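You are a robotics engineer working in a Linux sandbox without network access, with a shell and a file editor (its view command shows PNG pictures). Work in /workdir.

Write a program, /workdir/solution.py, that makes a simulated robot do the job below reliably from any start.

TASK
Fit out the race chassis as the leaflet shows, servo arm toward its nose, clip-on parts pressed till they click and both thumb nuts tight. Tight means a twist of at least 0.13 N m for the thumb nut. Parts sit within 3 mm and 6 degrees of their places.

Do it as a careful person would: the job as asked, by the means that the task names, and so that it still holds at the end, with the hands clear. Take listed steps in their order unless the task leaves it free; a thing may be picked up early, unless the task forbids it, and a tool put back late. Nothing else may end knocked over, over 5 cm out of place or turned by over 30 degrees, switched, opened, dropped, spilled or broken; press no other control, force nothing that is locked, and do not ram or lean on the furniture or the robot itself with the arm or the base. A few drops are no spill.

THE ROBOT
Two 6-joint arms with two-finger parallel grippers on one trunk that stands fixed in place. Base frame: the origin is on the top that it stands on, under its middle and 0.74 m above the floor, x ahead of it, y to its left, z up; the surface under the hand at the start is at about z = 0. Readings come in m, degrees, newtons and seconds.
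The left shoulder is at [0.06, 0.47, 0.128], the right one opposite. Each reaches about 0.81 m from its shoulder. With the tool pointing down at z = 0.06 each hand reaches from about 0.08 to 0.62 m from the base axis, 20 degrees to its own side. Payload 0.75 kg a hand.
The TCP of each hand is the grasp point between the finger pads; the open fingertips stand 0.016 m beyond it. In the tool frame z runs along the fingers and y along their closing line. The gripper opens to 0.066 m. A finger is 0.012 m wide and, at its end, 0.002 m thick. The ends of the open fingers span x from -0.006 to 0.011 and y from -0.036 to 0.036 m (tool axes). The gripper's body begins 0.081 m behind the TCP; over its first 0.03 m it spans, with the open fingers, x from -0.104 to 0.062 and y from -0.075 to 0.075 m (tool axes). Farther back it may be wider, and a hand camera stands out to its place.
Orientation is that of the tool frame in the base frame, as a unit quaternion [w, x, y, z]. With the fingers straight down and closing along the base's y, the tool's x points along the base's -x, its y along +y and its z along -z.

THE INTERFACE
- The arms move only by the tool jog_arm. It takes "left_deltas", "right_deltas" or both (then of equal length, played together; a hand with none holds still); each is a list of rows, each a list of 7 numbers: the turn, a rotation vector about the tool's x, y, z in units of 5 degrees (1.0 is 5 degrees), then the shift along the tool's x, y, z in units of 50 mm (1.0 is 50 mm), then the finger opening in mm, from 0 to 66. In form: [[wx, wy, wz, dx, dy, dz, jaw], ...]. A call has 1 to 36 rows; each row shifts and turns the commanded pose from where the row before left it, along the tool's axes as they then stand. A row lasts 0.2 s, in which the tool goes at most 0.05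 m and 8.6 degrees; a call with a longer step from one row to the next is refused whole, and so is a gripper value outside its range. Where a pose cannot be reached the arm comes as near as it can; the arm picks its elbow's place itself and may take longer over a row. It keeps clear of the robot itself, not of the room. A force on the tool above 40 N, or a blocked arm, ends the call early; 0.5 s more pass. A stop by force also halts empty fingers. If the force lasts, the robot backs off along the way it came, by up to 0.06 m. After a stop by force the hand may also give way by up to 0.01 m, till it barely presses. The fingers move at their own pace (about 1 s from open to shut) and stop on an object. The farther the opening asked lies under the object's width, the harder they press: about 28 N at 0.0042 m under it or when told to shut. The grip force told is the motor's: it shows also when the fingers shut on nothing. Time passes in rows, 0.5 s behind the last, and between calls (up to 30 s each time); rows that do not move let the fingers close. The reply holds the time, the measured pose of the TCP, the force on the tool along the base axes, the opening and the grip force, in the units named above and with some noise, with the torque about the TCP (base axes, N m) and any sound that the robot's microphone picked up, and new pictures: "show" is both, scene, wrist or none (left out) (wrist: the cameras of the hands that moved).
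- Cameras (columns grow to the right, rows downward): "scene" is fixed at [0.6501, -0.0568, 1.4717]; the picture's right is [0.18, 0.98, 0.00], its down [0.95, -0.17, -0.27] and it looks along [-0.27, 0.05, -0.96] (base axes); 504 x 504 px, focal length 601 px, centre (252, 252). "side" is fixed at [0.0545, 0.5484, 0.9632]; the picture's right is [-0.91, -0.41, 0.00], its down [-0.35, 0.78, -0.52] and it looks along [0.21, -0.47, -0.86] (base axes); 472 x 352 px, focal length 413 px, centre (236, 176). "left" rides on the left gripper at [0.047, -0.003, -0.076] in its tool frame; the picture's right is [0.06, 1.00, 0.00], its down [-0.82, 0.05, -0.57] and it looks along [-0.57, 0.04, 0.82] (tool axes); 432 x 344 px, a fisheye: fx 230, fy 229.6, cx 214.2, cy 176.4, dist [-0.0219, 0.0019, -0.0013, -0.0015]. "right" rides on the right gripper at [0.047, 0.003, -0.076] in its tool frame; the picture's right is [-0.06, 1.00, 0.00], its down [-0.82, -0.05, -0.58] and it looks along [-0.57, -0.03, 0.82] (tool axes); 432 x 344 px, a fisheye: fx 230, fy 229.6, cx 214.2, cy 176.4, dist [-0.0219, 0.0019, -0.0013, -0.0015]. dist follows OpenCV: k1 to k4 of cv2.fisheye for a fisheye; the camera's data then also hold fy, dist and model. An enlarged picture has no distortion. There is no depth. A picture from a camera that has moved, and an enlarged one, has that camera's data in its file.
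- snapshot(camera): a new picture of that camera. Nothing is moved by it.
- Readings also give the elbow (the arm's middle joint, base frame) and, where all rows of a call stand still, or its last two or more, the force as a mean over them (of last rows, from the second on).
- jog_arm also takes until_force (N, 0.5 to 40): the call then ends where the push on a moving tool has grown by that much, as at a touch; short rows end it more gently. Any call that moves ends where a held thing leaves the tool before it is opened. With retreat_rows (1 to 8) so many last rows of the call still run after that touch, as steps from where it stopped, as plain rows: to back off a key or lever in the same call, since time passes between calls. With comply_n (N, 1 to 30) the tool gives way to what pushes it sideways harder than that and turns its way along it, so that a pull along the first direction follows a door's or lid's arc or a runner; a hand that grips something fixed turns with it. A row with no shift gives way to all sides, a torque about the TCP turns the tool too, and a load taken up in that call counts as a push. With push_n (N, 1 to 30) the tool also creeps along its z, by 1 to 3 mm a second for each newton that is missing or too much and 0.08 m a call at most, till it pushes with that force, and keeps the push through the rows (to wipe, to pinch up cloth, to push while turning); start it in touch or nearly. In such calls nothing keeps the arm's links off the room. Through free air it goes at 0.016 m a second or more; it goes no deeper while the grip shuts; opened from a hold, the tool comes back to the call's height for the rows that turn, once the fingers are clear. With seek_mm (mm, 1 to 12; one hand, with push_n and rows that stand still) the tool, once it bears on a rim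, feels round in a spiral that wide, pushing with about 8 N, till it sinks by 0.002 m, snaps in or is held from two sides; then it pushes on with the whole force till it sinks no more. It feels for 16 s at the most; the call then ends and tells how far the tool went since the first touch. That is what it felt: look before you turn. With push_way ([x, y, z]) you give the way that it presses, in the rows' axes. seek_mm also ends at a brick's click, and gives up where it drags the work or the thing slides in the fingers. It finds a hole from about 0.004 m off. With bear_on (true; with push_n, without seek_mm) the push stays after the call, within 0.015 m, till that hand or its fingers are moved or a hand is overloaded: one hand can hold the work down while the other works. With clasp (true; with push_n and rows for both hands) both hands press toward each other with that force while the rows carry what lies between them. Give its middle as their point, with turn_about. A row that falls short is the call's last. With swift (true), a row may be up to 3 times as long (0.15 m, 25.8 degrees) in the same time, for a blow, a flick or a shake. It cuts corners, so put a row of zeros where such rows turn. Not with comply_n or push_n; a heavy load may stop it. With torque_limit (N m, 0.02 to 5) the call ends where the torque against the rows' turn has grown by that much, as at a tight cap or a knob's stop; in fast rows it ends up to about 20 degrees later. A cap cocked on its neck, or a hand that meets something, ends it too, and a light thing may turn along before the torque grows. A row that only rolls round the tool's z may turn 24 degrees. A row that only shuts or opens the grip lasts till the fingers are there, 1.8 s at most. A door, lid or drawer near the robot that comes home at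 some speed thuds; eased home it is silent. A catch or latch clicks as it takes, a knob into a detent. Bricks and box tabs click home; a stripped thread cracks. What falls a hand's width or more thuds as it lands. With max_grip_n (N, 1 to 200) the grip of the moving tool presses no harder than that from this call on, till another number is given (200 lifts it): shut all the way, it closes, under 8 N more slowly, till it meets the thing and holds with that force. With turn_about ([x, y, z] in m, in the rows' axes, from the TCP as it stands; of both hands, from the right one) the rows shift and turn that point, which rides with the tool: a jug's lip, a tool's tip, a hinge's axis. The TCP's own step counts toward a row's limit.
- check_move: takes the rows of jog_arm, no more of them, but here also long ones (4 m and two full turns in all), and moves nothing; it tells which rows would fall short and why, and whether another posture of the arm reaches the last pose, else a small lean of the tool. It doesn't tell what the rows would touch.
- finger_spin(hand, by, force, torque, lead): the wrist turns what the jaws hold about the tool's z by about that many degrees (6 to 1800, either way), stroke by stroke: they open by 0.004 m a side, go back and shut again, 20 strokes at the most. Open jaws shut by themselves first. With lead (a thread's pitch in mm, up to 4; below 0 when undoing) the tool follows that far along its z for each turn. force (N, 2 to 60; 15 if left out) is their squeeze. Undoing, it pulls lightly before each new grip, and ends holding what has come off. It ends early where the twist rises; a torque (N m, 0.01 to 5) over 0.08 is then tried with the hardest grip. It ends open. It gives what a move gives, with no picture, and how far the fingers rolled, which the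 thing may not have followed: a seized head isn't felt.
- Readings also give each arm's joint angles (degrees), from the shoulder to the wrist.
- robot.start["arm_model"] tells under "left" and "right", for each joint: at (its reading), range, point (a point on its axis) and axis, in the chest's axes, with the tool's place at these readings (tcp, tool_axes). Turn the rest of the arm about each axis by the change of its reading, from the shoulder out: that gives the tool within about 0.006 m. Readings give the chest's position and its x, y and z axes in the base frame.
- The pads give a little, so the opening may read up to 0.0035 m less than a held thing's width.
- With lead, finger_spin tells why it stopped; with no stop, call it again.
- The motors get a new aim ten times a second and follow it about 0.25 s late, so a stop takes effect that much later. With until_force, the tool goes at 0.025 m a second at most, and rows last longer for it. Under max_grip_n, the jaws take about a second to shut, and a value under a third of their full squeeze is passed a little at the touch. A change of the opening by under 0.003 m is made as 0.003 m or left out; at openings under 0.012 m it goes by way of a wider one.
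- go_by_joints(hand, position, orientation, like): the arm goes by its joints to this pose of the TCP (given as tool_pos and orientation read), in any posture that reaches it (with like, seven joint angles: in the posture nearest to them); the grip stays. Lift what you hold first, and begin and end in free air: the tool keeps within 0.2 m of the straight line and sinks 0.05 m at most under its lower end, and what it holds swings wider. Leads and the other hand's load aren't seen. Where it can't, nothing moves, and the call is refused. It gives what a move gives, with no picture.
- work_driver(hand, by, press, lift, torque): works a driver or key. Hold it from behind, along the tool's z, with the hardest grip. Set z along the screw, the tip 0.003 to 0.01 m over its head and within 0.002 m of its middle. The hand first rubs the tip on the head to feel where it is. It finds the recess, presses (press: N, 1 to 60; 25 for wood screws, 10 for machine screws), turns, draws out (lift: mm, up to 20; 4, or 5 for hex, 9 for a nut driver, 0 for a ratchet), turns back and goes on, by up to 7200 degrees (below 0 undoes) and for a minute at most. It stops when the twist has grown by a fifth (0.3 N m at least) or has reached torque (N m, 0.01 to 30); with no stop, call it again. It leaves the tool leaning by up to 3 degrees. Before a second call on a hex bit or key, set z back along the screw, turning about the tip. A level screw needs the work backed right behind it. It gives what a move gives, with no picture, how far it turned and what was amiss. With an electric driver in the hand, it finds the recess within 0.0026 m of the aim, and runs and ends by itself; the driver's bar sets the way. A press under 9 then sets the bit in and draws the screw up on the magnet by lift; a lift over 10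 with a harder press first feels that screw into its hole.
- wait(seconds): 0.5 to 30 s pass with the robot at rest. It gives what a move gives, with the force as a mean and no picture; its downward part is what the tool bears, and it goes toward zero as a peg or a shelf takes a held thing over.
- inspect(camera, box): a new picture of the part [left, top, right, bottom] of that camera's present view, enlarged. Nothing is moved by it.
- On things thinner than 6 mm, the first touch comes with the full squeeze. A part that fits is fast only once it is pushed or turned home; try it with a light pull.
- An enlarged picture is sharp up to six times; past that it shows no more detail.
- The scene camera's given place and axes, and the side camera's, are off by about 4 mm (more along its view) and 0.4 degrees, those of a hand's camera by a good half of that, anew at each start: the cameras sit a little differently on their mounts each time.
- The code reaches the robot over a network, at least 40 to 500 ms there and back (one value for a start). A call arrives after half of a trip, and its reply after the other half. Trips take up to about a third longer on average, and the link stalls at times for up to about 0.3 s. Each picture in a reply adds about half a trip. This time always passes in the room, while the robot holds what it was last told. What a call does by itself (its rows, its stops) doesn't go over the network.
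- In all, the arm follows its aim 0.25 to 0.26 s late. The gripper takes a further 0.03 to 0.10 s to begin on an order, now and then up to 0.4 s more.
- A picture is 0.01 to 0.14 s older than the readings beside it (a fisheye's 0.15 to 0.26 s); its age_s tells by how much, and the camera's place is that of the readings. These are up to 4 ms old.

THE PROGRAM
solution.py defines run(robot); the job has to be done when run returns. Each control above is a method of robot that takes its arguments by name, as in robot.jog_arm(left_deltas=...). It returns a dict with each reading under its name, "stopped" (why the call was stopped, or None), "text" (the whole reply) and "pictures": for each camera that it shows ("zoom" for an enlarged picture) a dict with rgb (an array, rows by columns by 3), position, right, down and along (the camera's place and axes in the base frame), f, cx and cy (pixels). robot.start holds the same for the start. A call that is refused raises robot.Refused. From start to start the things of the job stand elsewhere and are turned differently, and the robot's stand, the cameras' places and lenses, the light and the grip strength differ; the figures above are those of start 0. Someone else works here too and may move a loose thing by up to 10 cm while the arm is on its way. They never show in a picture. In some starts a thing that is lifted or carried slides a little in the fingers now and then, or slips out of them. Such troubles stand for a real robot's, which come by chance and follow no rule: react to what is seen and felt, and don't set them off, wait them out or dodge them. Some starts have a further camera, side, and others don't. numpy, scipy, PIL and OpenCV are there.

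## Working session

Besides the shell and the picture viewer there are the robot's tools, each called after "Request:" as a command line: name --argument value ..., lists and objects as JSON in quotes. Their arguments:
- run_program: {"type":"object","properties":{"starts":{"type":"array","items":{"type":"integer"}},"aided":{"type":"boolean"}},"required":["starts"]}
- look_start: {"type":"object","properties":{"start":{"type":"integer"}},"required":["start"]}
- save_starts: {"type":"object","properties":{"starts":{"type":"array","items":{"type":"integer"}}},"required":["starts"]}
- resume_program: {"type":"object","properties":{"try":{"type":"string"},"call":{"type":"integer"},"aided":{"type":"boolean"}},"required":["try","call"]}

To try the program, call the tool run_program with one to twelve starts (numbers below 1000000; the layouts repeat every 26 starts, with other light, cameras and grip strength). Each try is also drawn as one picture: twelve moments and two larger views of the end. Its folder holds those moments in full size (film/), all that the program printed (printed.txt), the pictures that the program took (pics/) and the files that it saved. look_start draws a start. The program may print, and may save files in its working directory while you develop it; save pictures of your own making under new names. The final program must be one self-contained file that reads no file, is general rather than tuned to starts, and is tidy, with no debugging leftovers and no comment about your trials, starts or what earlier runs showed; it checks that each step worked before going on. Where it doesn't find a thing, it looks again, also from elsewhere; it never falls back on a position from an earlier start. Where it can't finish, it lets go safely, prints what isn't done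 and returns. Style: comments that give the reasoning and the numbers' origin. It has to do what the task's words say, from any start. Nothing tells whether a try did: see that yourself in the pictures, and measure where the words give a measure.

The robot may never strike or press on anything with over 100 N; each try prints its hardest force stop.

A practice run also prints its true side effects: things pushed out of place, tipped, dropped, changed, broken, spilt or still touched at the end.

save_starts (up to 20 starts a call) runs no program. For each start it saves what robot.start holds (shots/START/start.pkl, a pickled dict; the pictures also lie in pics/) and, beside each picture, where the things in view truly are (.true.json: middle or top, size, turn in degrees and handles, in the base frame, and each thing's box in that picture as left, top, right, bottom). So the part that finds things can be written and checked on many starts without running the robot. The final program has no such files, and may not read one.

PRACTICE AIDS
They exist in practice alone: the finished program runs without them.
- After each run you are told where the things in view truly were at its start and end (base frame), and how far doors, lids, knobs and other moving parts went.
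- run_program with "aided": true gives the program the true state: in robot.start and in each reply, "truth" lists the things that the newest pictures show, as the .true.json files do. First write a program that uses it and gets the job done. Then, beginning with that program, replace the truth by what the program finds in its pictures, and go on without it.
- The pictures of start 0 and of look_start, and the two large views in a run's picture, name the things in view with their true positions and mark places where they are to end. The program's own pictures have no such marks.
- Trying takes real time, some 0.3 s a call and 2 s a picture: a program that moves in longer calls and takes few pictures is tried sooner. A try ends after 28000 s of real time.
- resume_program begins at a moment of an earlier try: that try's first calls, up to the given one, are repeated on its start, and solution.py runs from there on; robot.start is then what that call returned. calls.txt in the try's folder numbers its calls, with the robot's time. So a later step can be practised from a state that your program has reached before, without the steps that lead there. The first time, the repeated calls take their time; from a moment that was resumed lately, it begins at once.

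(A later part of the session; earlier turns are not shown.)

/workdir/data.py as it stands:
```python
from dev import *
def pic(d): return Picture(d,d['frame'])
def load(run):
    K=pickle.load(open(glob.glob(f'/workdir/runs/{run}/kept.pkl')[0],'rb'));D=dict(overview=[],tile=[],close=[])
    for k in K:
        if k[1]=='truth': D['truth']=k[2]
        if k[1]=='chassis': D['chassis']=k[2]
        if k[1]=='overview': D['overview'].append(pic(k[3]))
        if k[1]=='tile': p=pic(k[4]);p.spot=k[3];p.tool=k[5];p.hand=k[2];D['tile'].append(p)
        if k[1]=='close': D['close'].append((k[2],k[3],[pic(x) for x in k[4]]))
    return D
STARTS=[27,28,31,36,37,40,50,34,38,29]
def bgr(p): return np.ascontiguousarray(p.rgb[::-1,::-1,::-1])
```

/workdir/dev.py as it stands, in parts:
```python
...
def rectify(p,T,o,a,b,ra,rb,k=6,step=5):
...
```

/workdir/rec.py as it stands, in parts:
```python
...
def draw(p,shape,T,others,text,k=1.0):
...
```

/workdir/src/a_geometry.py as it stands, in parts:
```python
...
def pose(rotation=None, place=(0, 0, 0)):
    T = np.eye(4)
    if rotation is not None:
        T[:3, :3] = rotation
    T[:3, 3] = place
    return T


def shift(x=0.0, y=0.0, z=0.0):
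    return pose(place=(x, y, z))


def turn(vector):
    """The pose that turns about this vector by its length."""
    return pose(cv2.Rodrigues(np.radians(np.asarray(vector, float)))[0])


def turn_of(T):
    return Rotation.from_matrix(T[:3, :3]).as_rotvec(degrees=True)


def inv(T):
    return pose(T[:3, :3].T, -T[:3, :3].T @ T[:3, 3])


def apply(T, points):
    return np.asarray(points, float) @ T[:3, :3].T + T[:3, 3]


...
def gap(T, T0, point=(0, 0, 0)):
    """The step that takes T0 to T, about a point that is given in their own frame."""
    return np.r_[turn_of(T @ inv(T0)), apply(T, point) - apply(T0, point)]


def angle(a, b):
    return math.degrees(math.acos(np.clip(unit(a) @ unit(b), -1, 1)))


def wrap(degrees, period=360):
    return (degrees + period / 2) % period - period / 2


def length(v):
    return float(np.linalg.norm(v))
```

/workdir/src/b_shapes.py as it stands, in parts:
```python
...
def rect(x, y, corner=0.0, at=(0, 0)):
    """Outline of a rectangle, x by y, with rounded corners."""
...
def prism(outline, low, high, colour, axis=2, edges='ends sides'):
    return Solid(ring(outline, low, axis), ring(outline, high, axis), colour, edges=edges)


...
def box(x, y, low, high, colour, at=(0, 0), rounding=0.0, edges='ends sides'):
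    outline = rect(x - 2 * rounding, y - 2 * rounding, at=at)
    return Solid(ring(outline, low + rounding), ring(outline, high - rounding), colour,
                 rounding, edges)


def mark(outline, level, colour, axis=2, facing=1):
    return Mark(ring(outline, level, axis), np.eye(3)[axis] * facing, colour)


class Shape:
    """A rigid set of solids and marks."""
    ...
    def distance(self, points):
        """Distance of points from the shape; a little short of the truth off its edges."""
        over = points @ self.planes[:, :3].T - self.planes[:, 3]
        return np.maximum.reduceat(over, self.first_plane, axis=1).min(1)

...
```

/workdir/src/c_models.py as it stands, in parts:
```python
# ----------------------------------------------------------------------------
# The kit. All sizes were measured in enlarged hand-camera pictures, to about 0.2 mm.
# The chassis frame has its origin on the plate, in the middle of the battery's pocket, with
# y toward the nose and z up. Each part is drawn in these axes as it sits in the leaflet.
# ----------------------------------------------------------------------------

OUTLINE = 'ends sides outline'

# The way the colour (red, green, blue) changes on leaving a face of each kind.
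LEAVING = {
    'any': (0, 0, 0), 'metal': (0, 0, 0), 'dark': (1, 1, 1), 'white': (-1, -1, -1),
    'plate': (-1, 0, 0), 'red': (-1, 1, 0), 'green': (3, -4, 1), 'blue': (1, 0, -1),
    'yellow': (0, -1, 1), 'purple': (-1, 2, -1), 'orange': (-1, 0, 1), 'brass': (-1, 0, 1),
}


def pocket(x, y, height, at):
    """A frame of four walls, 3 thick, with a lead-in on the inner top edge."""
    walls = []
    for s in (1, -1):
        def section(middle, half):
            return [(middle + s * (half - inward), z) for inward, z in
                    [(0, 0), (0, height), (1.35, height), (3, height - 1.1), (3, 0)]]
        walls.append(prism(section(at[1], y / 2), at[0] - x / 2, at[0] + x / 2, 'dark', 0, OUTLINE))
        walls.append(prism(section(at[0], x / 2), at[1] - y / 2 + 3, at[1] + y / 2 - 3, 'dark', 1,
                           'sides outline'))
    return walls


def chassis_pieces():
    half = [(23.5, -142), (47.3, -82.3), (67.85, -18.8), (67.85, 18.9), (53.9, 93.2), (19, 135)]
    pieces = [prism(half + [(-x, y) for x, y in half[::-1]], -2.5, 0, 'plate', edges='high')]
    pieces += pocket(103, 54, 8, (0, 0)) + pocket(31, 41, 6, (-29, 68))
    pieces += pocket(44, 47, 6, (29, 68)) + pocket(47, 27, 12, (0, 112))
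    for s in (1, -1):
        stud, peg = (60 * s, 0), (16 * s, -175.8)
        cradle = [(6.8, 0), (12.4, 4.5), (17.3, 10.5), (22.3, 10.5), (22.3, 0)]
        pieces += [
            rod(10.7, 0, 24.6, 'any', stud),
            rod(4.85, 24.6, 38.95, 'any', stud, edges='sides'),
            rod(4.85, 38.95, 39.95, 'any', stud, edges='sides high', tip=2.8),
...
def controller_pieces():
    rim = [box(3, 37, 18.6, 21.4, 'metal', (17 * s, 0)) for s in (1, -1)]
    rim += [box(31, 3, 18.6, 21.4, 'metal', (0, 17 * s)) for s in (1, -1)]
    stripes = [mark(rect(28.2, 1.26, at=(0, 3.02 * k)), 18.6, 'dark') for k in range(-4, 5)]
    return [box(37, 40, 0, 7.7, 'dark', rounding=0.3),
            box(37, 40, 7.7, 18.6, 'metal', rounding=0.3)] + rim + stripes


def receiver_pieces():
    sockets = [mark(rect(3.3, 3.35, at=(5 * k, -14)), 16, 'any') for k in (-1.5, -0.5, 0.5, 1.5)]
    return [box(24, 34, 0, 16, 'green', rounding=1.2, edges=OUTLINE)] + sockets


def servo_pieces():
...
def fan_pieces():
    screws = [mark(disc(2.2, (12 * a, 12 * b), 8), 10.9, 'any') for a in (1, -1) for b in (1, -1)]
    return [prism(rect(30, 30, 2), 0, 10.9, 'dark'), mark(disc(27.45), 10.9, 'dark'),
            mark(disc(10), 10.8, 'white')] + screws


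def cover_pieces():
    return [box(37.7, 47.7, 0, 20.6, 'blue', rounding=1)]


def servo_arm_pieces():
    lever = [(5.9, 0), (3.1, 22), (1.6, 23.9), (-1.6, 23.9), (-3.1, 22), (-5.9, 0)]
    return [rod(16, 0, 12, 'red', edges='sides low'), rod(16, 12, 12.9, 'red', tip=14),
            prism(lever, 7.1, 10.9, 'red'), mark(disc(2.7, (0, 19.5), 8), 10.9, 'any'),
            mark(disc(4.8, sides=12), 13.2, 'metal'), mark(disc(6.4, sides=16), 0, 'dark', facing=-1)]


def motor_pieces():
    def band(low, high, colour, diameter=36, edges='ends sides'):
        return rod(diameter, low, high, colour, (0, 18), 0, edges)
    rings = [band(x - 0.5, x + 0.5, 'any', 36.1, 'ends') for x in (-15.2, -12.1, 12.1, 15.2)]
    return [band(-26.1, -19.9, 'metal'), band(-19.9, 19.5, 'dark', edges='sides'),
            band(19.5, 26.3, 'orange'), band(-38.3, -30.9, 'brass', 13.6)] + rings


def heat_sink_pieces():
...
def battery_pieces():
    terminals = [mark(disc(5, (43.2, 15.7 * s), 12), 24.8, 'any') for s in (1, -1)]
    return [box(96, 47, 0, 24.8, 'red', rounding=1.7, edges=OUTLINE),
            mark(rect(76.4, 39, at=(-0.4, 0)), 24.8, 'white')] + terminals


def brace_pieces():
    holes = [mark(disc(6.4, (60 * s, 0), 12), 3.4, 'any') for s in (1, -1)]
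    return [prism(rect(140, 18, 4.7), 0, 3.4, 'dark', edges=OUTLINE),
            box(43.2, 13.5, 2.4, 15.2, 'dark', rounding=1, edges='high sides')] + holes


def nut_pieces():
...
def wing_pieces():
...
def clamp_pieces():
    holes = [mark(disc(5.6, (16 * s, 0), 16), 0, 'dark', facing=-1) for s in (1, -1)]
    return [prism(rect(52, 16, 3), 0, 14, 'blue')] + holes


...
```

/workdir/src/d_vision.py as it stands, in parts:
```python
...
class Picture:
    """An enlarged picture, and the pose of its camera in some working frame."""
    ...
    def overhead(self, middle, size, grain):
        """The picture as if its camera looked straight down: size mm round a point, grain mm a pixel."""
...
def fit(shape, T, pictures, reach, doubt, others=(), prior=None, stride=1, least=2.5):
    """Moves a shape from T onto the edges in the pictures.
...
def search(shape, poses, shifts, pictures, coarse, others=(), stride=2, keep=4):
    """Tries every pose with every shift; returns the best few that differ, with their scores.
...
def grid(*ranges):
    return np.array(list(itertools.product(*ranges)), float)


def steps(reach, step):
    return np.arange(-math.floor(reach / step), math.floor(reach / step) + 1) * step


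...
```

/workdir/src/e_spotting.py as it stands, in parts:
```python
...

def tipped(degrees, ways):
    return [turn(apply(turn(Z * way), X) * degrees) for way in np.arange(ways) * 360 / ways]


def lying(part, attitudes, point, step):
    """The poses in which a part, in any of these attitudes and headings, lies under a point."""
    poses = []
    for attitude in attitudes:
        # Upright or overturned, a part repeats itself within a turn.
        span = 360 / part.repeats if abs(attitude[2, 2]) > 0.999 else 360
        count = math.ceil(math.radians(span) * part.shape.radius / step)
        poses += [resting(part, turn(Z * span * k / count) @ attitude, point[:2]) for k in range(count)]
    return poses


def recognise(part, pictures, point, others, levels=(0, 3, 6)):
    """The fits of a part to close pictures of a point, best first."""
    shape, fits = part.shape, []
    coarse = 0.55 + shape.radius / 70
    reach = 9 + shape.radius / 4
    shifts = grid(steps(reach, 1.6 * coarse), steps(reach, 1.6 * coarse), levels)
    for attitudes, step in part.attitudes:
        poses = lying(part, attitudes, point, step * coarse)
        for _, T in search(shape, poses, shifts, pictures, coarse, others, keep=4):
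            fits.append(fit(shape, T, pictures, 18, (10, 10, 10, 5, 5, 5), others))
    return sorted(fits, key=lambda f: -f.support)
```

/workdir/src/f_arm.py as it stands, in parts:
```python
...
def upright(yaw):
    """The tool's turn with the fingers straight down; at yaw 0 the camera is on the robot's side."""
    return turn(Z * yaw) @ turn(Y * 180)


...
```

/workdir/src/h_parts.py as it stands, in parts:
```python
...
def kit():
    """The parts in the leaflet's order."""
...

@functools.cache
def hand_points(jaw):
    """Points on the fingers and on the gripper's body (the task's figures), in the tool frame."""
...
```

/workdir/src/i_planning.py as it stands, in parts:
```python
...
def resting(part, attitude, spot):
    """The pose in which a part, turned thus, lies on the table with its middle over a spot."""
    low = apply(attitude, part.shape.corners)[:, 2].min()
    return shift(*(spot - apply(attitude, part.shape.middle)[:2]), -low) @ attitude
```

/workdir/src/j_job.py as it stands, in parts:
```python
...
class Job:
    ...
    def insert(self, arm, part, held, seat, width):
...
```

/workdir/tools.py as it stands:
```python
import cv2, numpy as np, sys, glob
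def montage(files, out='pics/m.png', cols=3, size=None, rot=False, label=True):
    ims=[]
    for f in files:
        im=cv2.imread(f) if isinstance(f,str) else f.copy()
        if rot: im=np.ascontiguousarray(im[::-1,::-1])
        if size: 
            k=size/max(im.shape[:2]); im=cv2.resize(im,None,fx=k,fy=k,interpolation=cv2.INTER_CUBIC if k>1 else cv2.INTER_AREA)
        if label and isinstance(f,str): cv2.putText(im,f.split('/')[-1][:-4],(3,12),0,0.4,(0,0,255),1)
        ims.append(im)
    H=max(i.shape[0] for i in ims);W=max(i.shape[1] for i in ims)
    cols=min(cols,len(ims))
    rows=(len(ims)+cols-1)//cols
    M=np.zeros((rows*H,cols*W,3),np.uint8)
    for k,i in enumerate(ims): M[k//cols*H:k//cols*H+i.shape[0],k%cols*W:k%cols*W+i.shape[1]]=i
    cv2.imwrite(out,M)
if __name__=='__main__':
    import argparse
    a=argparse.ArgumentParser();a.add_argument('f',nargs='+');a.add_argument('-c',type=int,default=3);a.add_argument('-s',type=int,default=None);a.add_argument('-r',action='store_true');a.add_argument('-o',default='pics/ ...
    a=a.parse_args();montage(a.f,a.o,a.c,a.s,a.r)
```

View /workdir/pics/m.png

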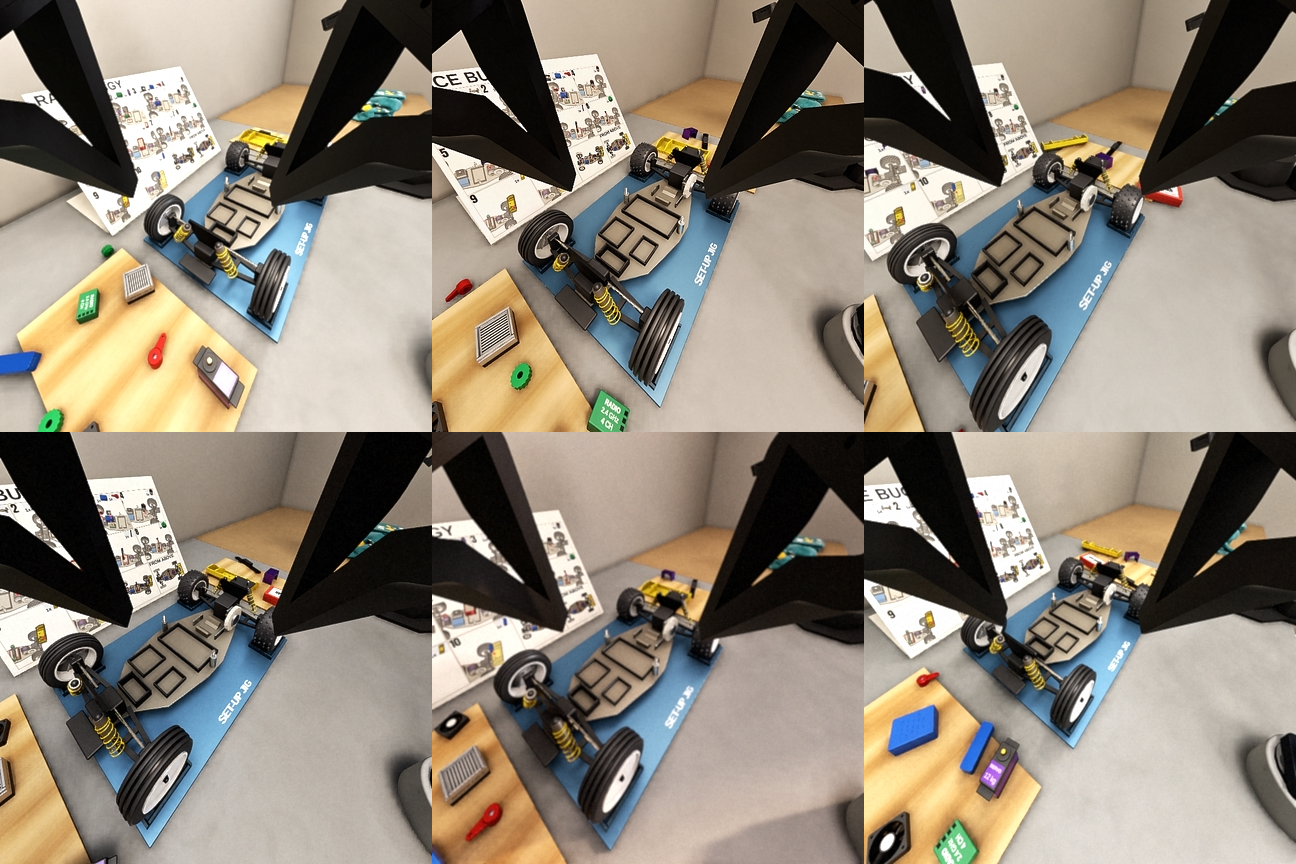

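```bash
cd /workdir; python - <<'E'
import json,glob
from tools import montage
for s in range(26):
    f=glob.glob(f'shots/{s}/pics/*scene*.true.json')[0]
    d=json.load(open(f));th=d if isinstance(d,list) else d.get('things',d)
    c=[t for t in th if t['name']=='race chassis'][0]['centre']
    P=[t for t in th if 'chassis' not in t['name'] and 'jig' not in t['name'] and 'board' not in t['name']]
    xs=[round(1e3*(t['centre'][0]-c[0])) for t in P];ys=[round(1e3*(t['centre'][1]-c[1])) for t in P]
    print(s,c[:2],'x',min(xs),max(xs),'yL',min(y for y in ys if y>0),max(ys),'yR',max(y for y in ys if y<0),min(ys),[(t['centre'],t['size'],t['yaw']) for t in th if 'board' in t['name']][:1])
montage([glob.glob(f'shots/{s}/pics/*scene.png')[0] for s in (1,3,5,13,20,8)],cols=3,out='pics/m2.png')
E
```

```text
0 [0.375, -0.015] x -140 149 yL 252 403 yR -282 -391 []
1 [0.325, -0.115] x -93 160 yL 247 397 yR -280 -393 [([0.339, 0.192, 0.003], [0.16, 0.27, 0.006], -90.0)]
2 [0.325, -0.015] x -113 161 yL 228 399 yR -254 -398 []
3 [0.375, -0.115] x -139 156 yL 225 402 yR -273 -402 []
4 [0.325, -0.015] x -120 153 yL 270 387 yR -258 -403 []
5 [0.375, 0.035] x -132 203 yL 216 379 yR -253 -402 []
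6 [0.325, -0.115] x -118 196 yL 256 437 yR -252 -396 []
7 [0.325, -0.015] x -101 143 yL 229 397 yR -273 -413 []
8 [0.375, -0.065] x -131 150 yL 260 397 yR -252 -562 [([0.384, 0.264, 0.003], [0.16, 0.27, 0.006], -88.0)]
9 [0.375, -0.065] x -134 152 yL 241 405 yR -273 -403 []
10 [0.325, 0.035] x -120 158 yL 251 398 yR -267 -423 []
11 [0.375, 0.035] x -120 198 yL 238 396 yR -280 -407 [([0.387, 0.346, 0.003], [0.16, 0.27, 0.006], -90.0)]
12 [0.375, -0.115] x -127 198 yL 224 390 yR -280 -518 []
13 [0.325, 0.085] x -129 156 yL 230 396 yR -273 -402 [([0.317, 0.398, 0.003], [0.16, 0.27, 0.006], -94.0)]
14 [0.325, 0.035] x -108 170 yL 228 413 yR -284 -407 []
15 [0.325, 0.035] x -118 138 yL 222 394 yR -257 -408 []
16 [0.325, -0.015] x -110 152 yL 227 390 yR -255 -406 []
17 [0.325, 0.035] x -129 190 yL 230 397 yR -291 -394 []
18 [0.325, -0.015] x -137 136 yL 250 393 yR -277 -407 []
19 [0.325, -0.015] x -115 184 yL 227 403 yR -266 -388 []
20 [0.375, 0.085] x -109 155 yL 250 402 yR -303 -404 [([0.363, 0.428, 0.003], [0.16, 0.27, 0.006], -79.0)]
21 [0.375, 0.035] x -114 151 yL 254 400 yR -283 -431 []
22 [0.375, -0.115] x -135 153 yL 230 394 yR -287 -390 []
23 [0.375, -0.065] x -104 152 yL 243 397 yR -275 -390 [([0.402, 0.271, 0.003], [0.16, 0.27, 0.006], -106.0)]
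24 [0.375, -0.015] x -119 145 yL 252 393 yR -273 -395 []
25 [0.325, -0.015] x -112 198 yL 222 399 yR -258 -367 []
```

```bash
cd /workdir; cat > t20.py <<'E'
from data import *
ims=[]
for s in [27,31,34]:
    D=load(f'026_start{s}')
    for p in D['overview']:
        c=D['chassis'][:3,3]
        im=rectify(p,shift(*c[:2],0),(0,0,0),X,Y,(50,350),(-350,350),k=1,step=1000)
        for i in range(50,350,50):
            for j in range(-300,350,100):
                cv2.circle(im,(i-50,350-j),2,(0,0,255),-1)
        ims.append(im[:,:])
montage(ims,cols=6)
E
python t20.py
```

```text
(no output)
```

View /workdir/pics/m.png

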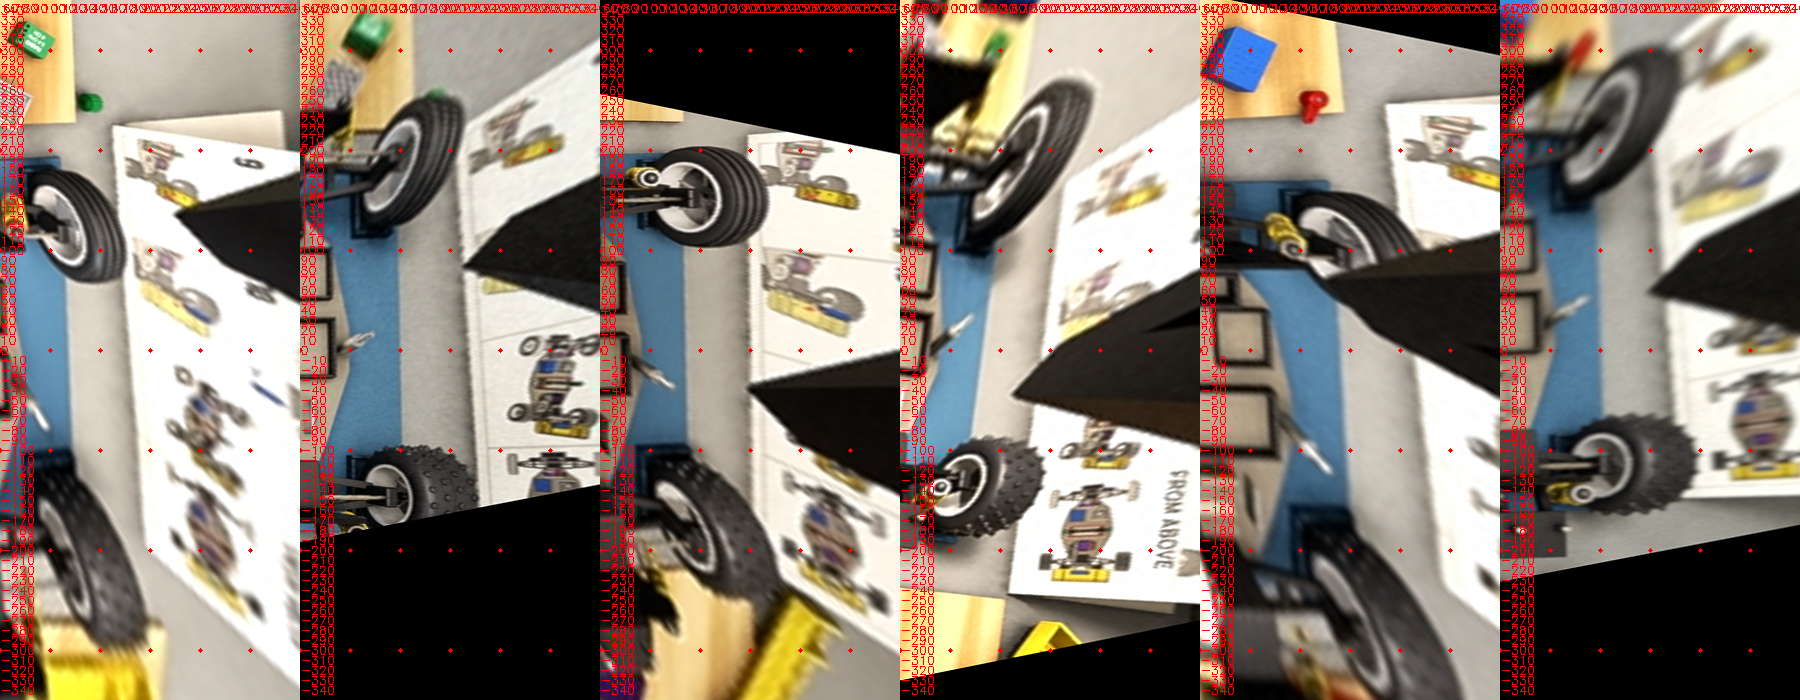

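```bash
cd /workdir; export OMP_NUM_THREADS=1 OPENBLAS_NUM_THREADS=1; cat > t21.py <<'E'
from data import *
from multiprocessing import Pool
S=Shape(chassis_pieces(),3)
def one(s):
    D=load(f'026_start{s}');out=[]
    for p in D['overview']:
        o=p.overhead(np.array([340,0,32.]),760,1.25)
        b=search(S,[shift(340,0,28)@turn(Z*a) for a in range(-10,11,5)],grid(steps(100,4),steps(160,4),[0]),[o],2.5,stride=3,keep=1)
        f=fit(S,b[0][1],[p],12,(3,3,3,10,10,10))
        out.append((p.rgb,p.f,p.centre,shift(0,0,28)@inv(f.T)@p.frame))
    return out
R=Pool(2).map(one,STARTS);pickle.dump(R,open('/tmp/ov.pkl','wb'))
E
python t21.py; cat > t22.py <<'E'
from data import *
R=pickle.load(open('/tmp/ov.pkl','rb'))
def P(r): return Picture(dict(rgb=r[0],f=r[1],cx=r[2][0]+.5,cy=r[2][1]+.5),r[3])
def build(q): return Shape([prism([(0,0),(q['d'],q['h']),(q['d']+2,q['h']),(2,0)],-q['w']/2,q['w']/2,'white',1,OUTLINE)],5)
par=dict(d=85,h=285,w=420)
ims=[]
for s,r in zip(STARTS,R):
    ps=[P(x) for x in r];L=build(par)
    b=search(L,[shift(185,y,0)@turn(Z*a) for a in range(-12,13,3) for y in(-30,0,30)],grid(steps(30,4),steps(16,4),[0]),ps,4,[(Shape(chassis_pieces(),30),shift(0,0,28))],keep=1)
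    f=fit(L,b[0][1],ps,25,(1,1,5,20,20,2));print(s,b[0][0],f.support,gap(f.T,pose()))
    if s in(27,31,34): ims+=[draw(p,[(L,f.T)],1) for p in ps]
montage(ims,cols=3)
E
python t22.py
```

```text
27 0.421518088534993 0.5103350184950307 [  0.22   1.23   2.85 210.32  10.23 -11.48]
28 0.5197290683443823 0.5912294942240228 [  0.17   1.13  -2.21 208.72  -4.02 -12.16]
31 0.4195102365121497 0.3678554702223322 [  0.34   0.2    0.05 200.87  -3.59  -1.  ]
36 0.42441895153100867 0.5648188312788064 [  0.56   1.51  -0.14 214.25  51.62 -11.66]
37 0.37780363280391094 0.499582600326413 [  0.29   1.6   -0.71 194.33  14.91 -11.86]
40 0.48658408362951344 0.5788316250345459 [  0.2    1.38  -1.09 204.7    0.1  -11.86]
50 0.34815523631796275 0.26242142024686504 [ -1.11  -0.03  -4.66 193.23  55.96  -1.83]
34 0.38001986825279893 0.2907638678040598 [ -1.67   1.39 -11.58 153.55  54.45  -5.86]
38 0.3897025133575446 0.4730121494605368 [  0.53   1.42   1.82 218.36  27.23 -12.82]
29 0.367935607500625 0.3020955858004345 [ -0.01   0.14  -4.66 193.1   15.06  -1.78]
```

View /workdir/pics/m.png

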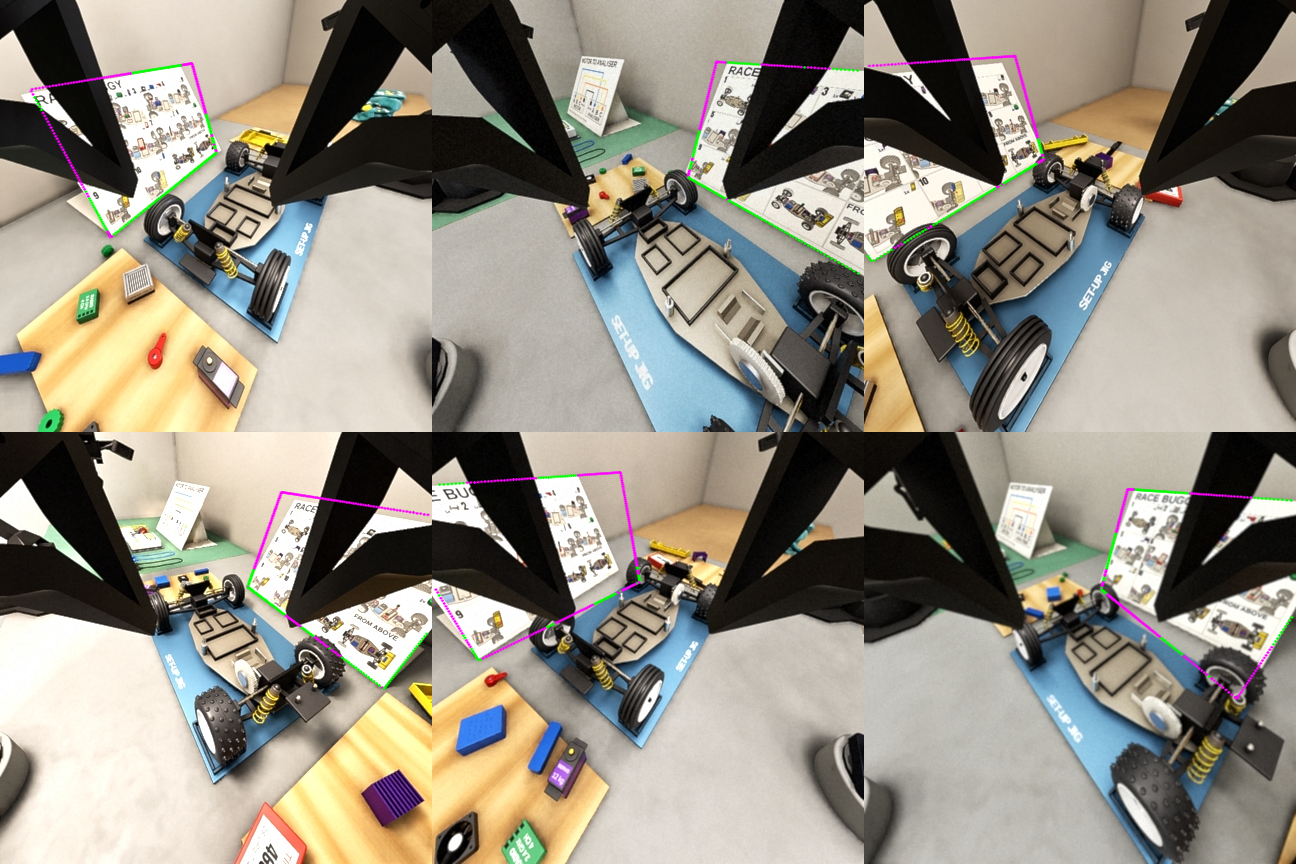

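```bash
cd /workdir; export OMP_NUM_THREADS=1 OPENBLAS_NUM_THREADS=1; cat > t23.py <<'E'
from data import *
R=pickle.load(open('/tmp/t19.pkl','rb'));K={p.name:p for p in kit()};ims=[]
for s in STARTS:
    D=load(f'026_start{s}');r=[x for x in R if x[1]==s]
    for (n,t,P),x in zip(D['close'],r):
        if t['tilt']>60 and n!='motor':
            print(s,n,t['centre'],t['foot_top_z'],'x',x[9][:3,0],'y',x[9][:3,1],'z',x[9][:3,2])
            if n in('servo arm','clamp','nut'): ims+=[draw(p,[(K[n].shape,x[9])],1,text=f'{s}') for p in P]
montage(ims[:12],cols=4,size=330)
E
python t23.py
```

```text
27 nut [0.485, 0.132, 0.009] [-0.002, 0.021] x [0.08 0.99 0.13] y [-0.01 -0.13  0.99] z [ 1.   -0.08  0.  ]
28 servo arm [0.485, 0.255, 0.006] [-0.005, 0.017] x [ 0.01 -0.21 -0.98] y [-0.02  0.98 -0.21] z [1.   0.02 0.01]
31 servo arm [0.278, 0.251, 0.006] [-0.005, 0.017] x [-0.21  0.06  0.98] y [-0.95  0.24 -0.22] z [-0.25 -0.97  0.  ]
31 nut [0.523, 0.291, 0.009] [-0.002, 0.021] x [-0.02  1.   -0.03] y [-0.    0.03  1.  ] z [1.   0.02 0.  ]
36 heat sink [0.459, -0.388, 0.014] [0.0, 0.028] x [-0.  0. -1.] y [ 1.   -0.05 -0.  ] z [-0.05 -1.   -0.  ]
37 clamp [0.538, 0.397, 0.008] [0.0, 0.016] x [ 0.08 -1.   -0.  ] y [-0. -0.  1.] z [-1.   -0.08 -0.01]
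40 clamp [0.437, 0.448, 0.008] [0.0, 0.016] x [-0.99  0.1   0.  ] y [0. 0. 1.] z [ 0.1   0.99 -0.  ]
50 nut [0.44, 0.378, 0.009] [-0.004, 0.023] x [-1.    0.02 -0.01] y [-0.01  0.    1.  ] z [ 0.02  1.   -0.  ]
```

View /workdir/pics/m.png

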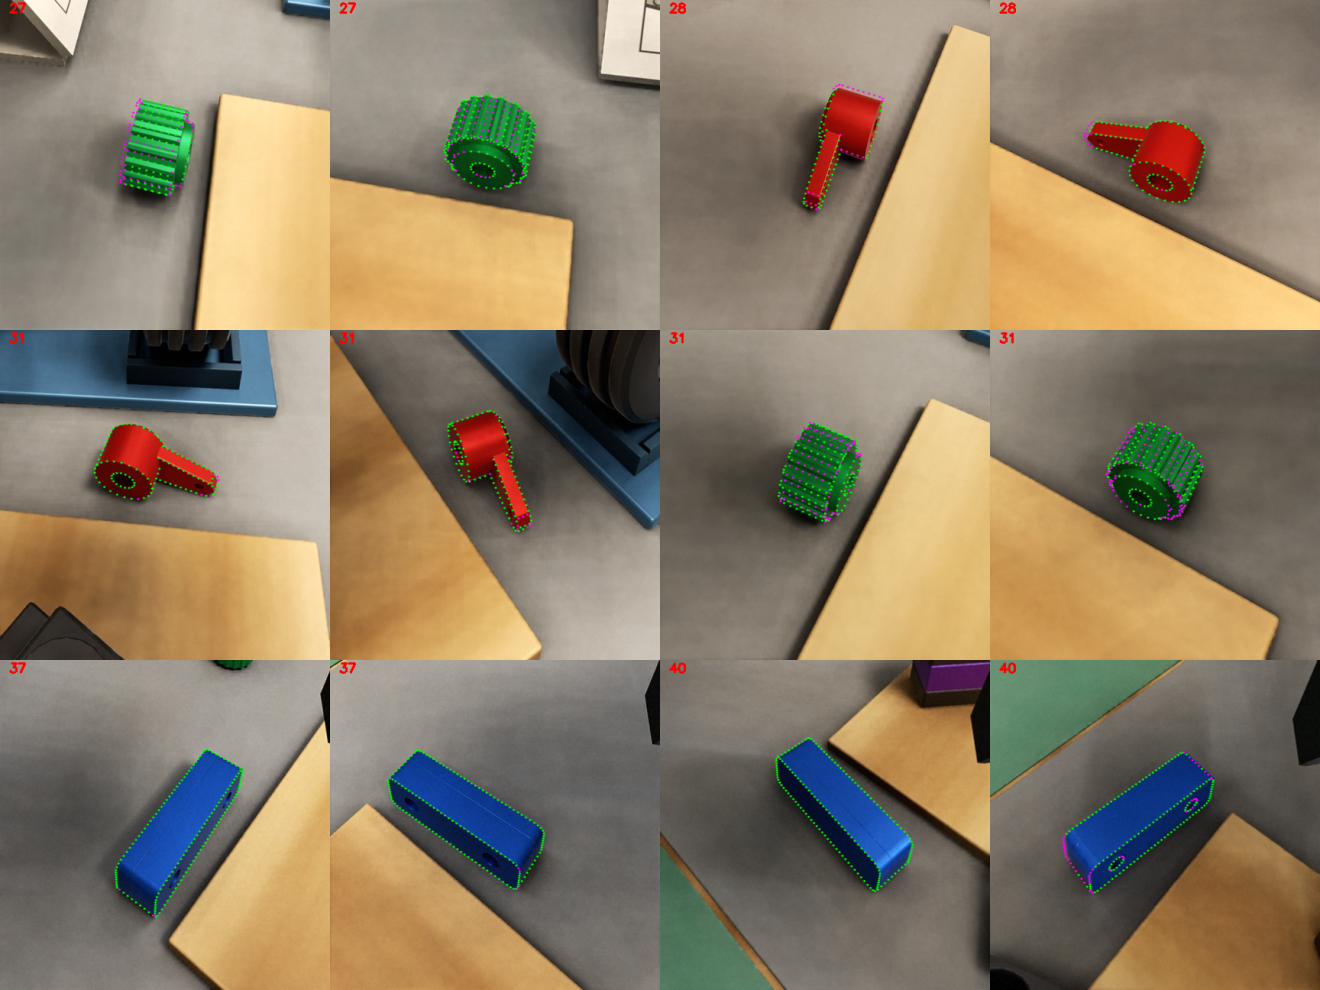

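```bash
cd /workdir; export OMP_NUM_THREADS=1 OPENBLAS_NUM_THREADS=1; cp -r src /tmp/src_ctx5; python - <<'E'
import re
s=open('src/e_spotting.py').read()
s=s[:s.index('def tipped(')]
s+='''def lying(part, attitudes, point, step):
    """The poses in which a part, in any of these attitudes and headings, lies under a point."""
    poses = []
    for attitude in attitudes:
        # Upright or overturned, a part repeats itself within a turn.
        span = 360 / part.repeats if abs(attitude[2, 2]) > 0.999 else 360
        count = math.ceil(math.radians(span) * part.shape.radius / step)
        poses += [resting(part, turn(Z * span * k / count) @ attitude, point[:2]) for k in range(count)]
    return poses


def weight_of(seen):
    """Edges found beyond the third that chance would give; parts mostly lie right way up."""
    return seen.count * (seen.support - 0.3) * (1 + 0.04 * seen.T[2, 2])


def recognise(part, pictures, point, reach, others, levels=(0, 3, 6), stages=9):
    """The best fit of a part that lies within reach of a point, in whatever attitude."""
    shape, fits = part.shape, []
    coarse, stride = 0.55 + shape.radius / 70, max(2, round(shape.radius / 12))
    shifts = grid(steps(reach, 1.6 * coarse), steps(reach, 1.6 * coarse), levels)

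    def settle(T):
        return fit(shape, T, pictures, 18, (10, 10, 10, 5, 5, 5), others, stride=stride // 2)

    for attitudes, step in part.attitudes[:stages]:
        poses = lying(part, attitudes, point, step * coarse)
        fits += [settle(T) for _, T in search(shape, poses, shifts, pictures, coarse, others, stride)]
        best = max(fits, key=weight_of)
        if best.support > 0.6:
            break
    # A box has the same outline when it is turned round or over; only its marks tell.
    return max([best] + [settle(best.T @ twin) for twin in part.twins], key=weight_of)
'''
open('src/e_spotting.py','w').write(s)

s=open('src/h_parts.py').read()
tail=s[s.index('@functools.cache'):]
head='''# ----------------------------------------------------------------------------
# The parts, their seats, and the ways to hold them
# ----------------------------------------------------------------------------

# The point between the pads, 3 mm behind the fingertips, about which a grasp leans.
PAD = np.array([0, 0, 13.0])
CUBE_TURNS = [pose(R.round()) for R in Rotation.create_group('O').as_matrix()]


def grips(headings, width, heights, at=(0, 0), dislike=0.0):
    """Places for the pads, best first. At heading 0 the fingers close along the part's y."""
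    return [(np.array([*at, z]), heading + flip, width, dislike + 0.4 * rank)
            for heading in headings for flip in (0, 180) for rank, z in enumerate(heights)]


def tipped(degrees, ways, repeats):
    """Attitudes tipped in so many ways, less those that a part's symmetry makes alike."""
    return [turn(apply(turn(Z * 360 * k / ways), X) * degrees) for k in range(max(1, ways // repeats))]


class Part:
    """One part of the kit, and what is known of its whereabouts.

    patch: its colour, and the area (mm2) that it covers as seen from above.
    seat, turns: its place on the chassis, and how often it fits there in a full turn.
    entry: how far above its seat it is clear of what guides it.
    repeats: how often it looks the same in a full turn, if that differs from turns.
    clear: the share of its edges that must be found for it to count as seen.
    """

    def __init__(self, name, pieces, patch, seat, turns, entry, holds,
                 clips=False, repeats=None, clear=0.48):
        self.name, self.shape, self.entry, self.clips = name, Shape(pieces), entry, clips
        (self.colour, self.area), self.clear, self.repeats = patch, clear, repeats or turns
        self.seats = [shift(*seat) @ turn(Z * 360 * k / turns) for k in range(turns)]
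        self.T, self.seat, self.last_seen = None, None, None

        # Flat, leaning on a board's edge, and on its side; each with its step for the search.
        self.sides = tipped(90, 4, self.repeats)
        self.attitudes = [([pose()], 2.5), (tipped(20, 8, self.repeats), 4), (self.sides, 4)]
        if name == 'nut':
            self.attitudes.insert(2, (tipped(42, 1, 1), 3))
        if name == 'motor':
            self.attitudes = self.attitudes[:1]
        size, middle = np.ptp(self.shape.corners, axis=0), shift(*self.shape.middle)
        self.twins = [middle @ T @ inv(middle) for T in CUBE_TURNS
                      if length(np.abs(apply(T, size)) - size) < 5 and np.trace(T) < 4]
        # What is round may spin between the pads.
        self.spins = {'servo arm': steps(16, 8), 'nut': steps(9, 4.5)}.get(name, [0])

        leans = [(*hold, lean) for hold in holds for lean in range(-150, 151, 5)]
        self.grasps = np.array([shift(*point) @ upright(heading) @ turn(Y * lean) @ shift(*-PAD)
                                for point, heading, _, _, lean in leans])
        self.widths, self.dislikes, self.leans = np.array([hold[2:] for hold in leans]).T
        self._fits = {}

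    def fits_fingers(self, k):
        """Whether the hand meets the part with its fingertips alone in this grasp."""
        if k not in self._fits:
            points = apply(self.grasps[k], hand_points(self.widths[k] + 2))
            self._fits[k] = self.shape.distance(points).min() > 0.3
        return self._fits[k]


def kit():
    """The parts in the leaflet's order."""
    # On its side the servo arm rests on the tip of its lever, which then slopes by 12 degrees.
    along_lever = [hold for s in (1, -1) for hold in grips([12 * s], 32.5, [8], (-3.2 * s, 7.7), 3)]
    nuts = [Part('nut', nut_pieces(), ('green', 300), (x, 0, 28.2), 6, 12,
                 grips(range(0, 180, 15), 18.6, [7, 9]), repeats=16, clear=0.3) for x in (-60, 60)]
    return [
        Part('speed controller', controller_pieces(), ('grey', 2300), (29, 68, 0), 2, 6,
             grips([0], 40, [12, 16]) + grips([90], 37, [12, 16])),
        Part('receiver', receiver_pieces(), ('green', 820), (-29, 68, 0), 1, 6,
             grips([0], 34, [11.5]) + grips([90], 24, [11.5])),
        Part('servo', servo_pieces(), ('grey', 1750), (0, 112, 0), 1, 12,
             grips([0], 20, [21, 27, 32]) + grips([90], 40, [17], dislike=3)),
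        Part('fan', fan_pieces(), ('grey', 1350), (29, 68, 18.6), 4, 3,
             grips([0, 90], 30, [8, 9.5]) + grips([0, 90], 30, [6], dislike=2), clips=True),
        Part('cover', cover_pieces(), ('blue', 2100), (-29, 68, 0.5), 2, 17,
             grips([0], 47.7, [11, 15]) + grips([90], 37.7, [11, 15]), clips=True),
        Part('servo arm', servo_arm_pieces(), ('red', 380), (10, 112, 39.2), 1, 5,
             grips([90, 75, 105], 16, [6.5, 9]) + along_lever, clips=True, clear=0.38),
        Part('motor', motor_pieces(), ('grey', 3000), (0, -61.85, 0), 1, 12, grips([0], 36, [17.5, 20])),
        Part('heat sink', heat_sink_pieces(), ('purple', 1500), (0, -61.85, 11), 2, 22,
             grips([0], 44, [19, 25]) + grips([90], 28, [25], dislike=3), clips=True),
        Part('battery', battery_pieces(), ('red', 4800), (0, 0, 0), 1, 8, grips([0], 47, [16, 19, 21.5])),
        Part('brace', brace_pieces(), ('grey', 4000), (0, 0, 24.8), 2, 15.5,
             grips([0], 13.5, [9.5, 11.5]) + grips([90], 43.2, [9.5], dislike=3)),
        *nuts,
        Part('wing', wing_pieces(), ('yellow', 8500), (0, -175.8, 58.6), 1, 12,
             grips([0], 2.6, [18], (0, -39.3))),
        Part('clamp', clamp_pieces(), ('blue', 880), (0, -175.8, 61.5), 2, 10,
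             grips([90], 52, [7, 10]) + grips([0], 16, [8], dislike=3), clips=True),
    ]


'''
open('src/h_parts.py','w').write(head+tail)
s=open('src/c_models.py').read()
s=s.replace("""    return [box(37.7, 47.7, 0, 20.6, 'blue', rounding=1)]""","""    return [box(37.7, 47.7, 0, 20.6, 'blue', rounding=1), mark(rect(32.5, 42.5), 0, 'any', facing=-1)]""")
s=s.replace("(3.1, 22), (1.6, 23.9), (-1.6, 23.9), (-3.1, 22)","(3.1, 22), (1.6, 24.3), (-1.6, 24.3), (-3.1, 22)")
open('src/c_models.py','w').write(s)
E
cat > t19.py <<'E'
from data import *
from multiprocessing import Pool
K={p.name:p for p in kit()}
def one(s):
    D=load(f'026_start{s}');out=[];rng=np.random.default_rng(s)
    for n,t,P in D['close']:
        if len(sys.argv)>1 and n not in sys.argv[1:]: continue
        part=K[n];t0=time.time();c=np.array(t['centre'])*1e3
        b=recognise(part,P,c+rng.uniform(-6,6,3),9+part.shape.radius/4,[]);dt=time.time()-t0
        def same(f): return n=='motor' and f.T[:3,0]@b.T[:3,0]>0 or n=='nut' and f.T[:3,2]@b.T[:3,2]>0 or min(length(turn_of(f.T@turn(Z*360*k/part.repeats)@inv(b.T))) for k in range(part.repeats))<25
        F=[fit(part.shape,b.T@tw,P,18,(10,10,10,5,5,5)) for tw in part.twins]
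        second=max([weight_of(f) for f in F if not same(f)],default=0)
        yaw=wrap(math.degrees(math.atan2(b.T[1,0],b.T[0,0]))-t['yaw']-90,360/part.repeats)
        out.append((n,s,b.support,second/weight_of(b),apply(b.T,part.shape.middle)-c,angle(b.T[:3,2],Z),t['tilt'],yaw,dt,b.T))
    return out
if __name__=='__main__':
    R=sum(Pool(2).map(one,STARTS),[]);pickle.dump(R,open('/tmp/t19b.pkl','wb'))
    for n in K:
        r=[x for x in R if x[0]==n]
        if not r: continue
        print(n,'t %.1f'%np.mean([x[8] for x in r]),' '.join('%.2f/%.2f'%x[2:4] for x in r))
        for x in r:
            if np.abs(x[4]).max()>13 or (abs(x[5]-x[6])>5 and n!='motor') or (x[6]<20 and abs(x[7])>5 and n!='nut'): print('    BAD',x[1],'%.2f'%x[2],x[4],'tilt %.0f/%d yaw %.0f'%x[5:8])
E
time python t19.py
```

```text
speed controller t 2.6 0.72/0.18 0.71/0.18 0.74/0.18 0.75/0.13 0.73/0.19 0.65/0.23 0.73/0.13 0.61/0.14 0.72/0.17 0.79/0.16
receiver t 1.2 0.78/0.69 0.83/0.65 0.77/0.71 0.79/0.66 0.80/0.71 0.60/0.73 0.62/0.71 0.64/0.85 0.71/0.58 0.87/0.68
servo t 2.3 0.76/0.68 0.72/0.64 0.65/0.60 0.69/0.72 0.73/0.69 0.66/0.72 0.67/0.71 0.58/0.74 0.70/0.68 0.70/0.71
fan t 0.7 0.78/0.50 0.87/0.52 0.83/0.53 0.87/0.53 0.85/0.54 0.66/0.41 0.87/0.50 0.63/0.51 0.83/0.53 0.85/0.49
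cover t 0.6 0.79/0.56 0.81/0.61 0.73/0.60 0.75/0.61 0.76/0.59 0.64/0.78 0.75/0.64 0.63/0.60 0.78/0.59 0.80/0.57
servo arm t 2.1 0.65/0.16 0.66/0.16 0.75/0.05 0.70/0.23 0.70/0.17 0.55/0.05 0.66/0.18 0.47/0.36 0.70/0.26 0.72/0.25
    BAD 34 0.47 [-8.85  1.84  2.47] tilt 9/0 yaw -1
motor t 2.3 0.61/-0.27 0.64/-0.15 0.77/0.08 0.67/-0.04 0.68/-0.05 0.71/0.02 0.70/-0.19 0.64/-0.08 0.64/-0.04 0.65/-0.29
heat sink t 1.8 0.73/0.28 0.79/0.24 0.77/0.24 0.61/0.16 0.80/0.23 0.79/0.23 0.70/0.24 0.71/0.25 0.72/0.27 0.76/0.24
battery t 1.2 0.70/0.90 0.71/0.94 0.80/0.92 0.68/0.99 0.75/0.92 0.84/0.92 0.72/0.90 0.77/0.96 0.69/0.91 0.74/0.95
    BAD 36 0.68 [-1.82 -3.14 -2.23] tilt 2/0 yaw 180
brace t 0.6 0.81/0.61 0.69/0.52 0.81/0.59 0.82/0.65 0.66/0.66 0.81/0.63 0.79/0.61 0.78/0.70 0.71/0.63 0.77/0.70
nut t 2.4 0.58/0.45 0.56/0.68 0.50/0.64 0.55/0.65 0.44/0.32 0.50/0.62 0.59/0.68 0.50/0.39 0.55/0.64 0.50/0.61 0.36/-1.12 0.40/0.38 0.51/0.61 0.50/0.43 0.42/0.35 0.40/0.53 0.51/0.64 0.52/0.61 0.45/0.06 0.56/0.69
    BAD 40 0.36 [-7.57 -1.3   0.92] tilt 33/20 yaw 3
wing t 2.6 0.75/0.67 0.67/0.74 0.69/0.77 0.72/0.73 0.65/0.73 0.66/0.82 0.70/0.66 0.69/0.85 0.68/0.97 0.72/0.76
clamp t 1.0 0.84/0.83 0.82/0.83 0.85/0.84 0.87/0.84 0.84/0.91 0.75/0.91 0.83/0.84 0.71/0.81 0.85/0.84 0.76/0.83
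real	2m28.789s
user	4m22.471s
sys	0m3.348s
```

```bash
cd /workdir; export OMP_NUM_THREADS=1 OPENBLAS_NUM_THREADS=1; cat > t24.py <<'E'
from data import *
R=pickle.load(open('/tmp/t19b.pkl','rb'));K={p.name:p for p in kit()};ims=[]
for s in [27,36,34,40,50,31]:
    D=load(f'026_start{s}');r=[x for x in R if x[1]==s]
    for (n,t,P),x in zip(D['close'],r):
        if n=='battery': ims+=[rectify(P[0],x[9],(0,0,24.8),X,Y,(-52,52),(-27,27),k=5,step=10)]
montage(ims,cols=3);ims=[]
for s,nn in [(38,'wing'),(40,'nut'),(34,'servo arm')]:
    D=load(f'026_start{s}');r=[x for x in R if x[1]==s]
    for (n,t,P),x in list(zip(D['close'],r))[:12]:
        if n==nn: 
            ims+=[draw(p,[(K[n].shape,x[9])],1,text=f'{s}') for p in P]
            if n=='wing':
                for tw in K[n].twins: f=fit(K[n].shape,x[9]@tw,P,18,(10,10,10,5,5,5));print(turn_of(tw),f.support,f.count,weight_of(f))
montage(ims,cols=3,out='pics/m2.png',size=380)
E
python t24.py
```

```text
[180.   0.   0.] 0.7137178537707396 2229.0 885.4809437722041
[  0. 180.   0.] 0.5765342866878936 2152.0 573.9375151717048
[  0.   0. 180.] 0.45677221525373907 2035.0 330.70123607000147
```

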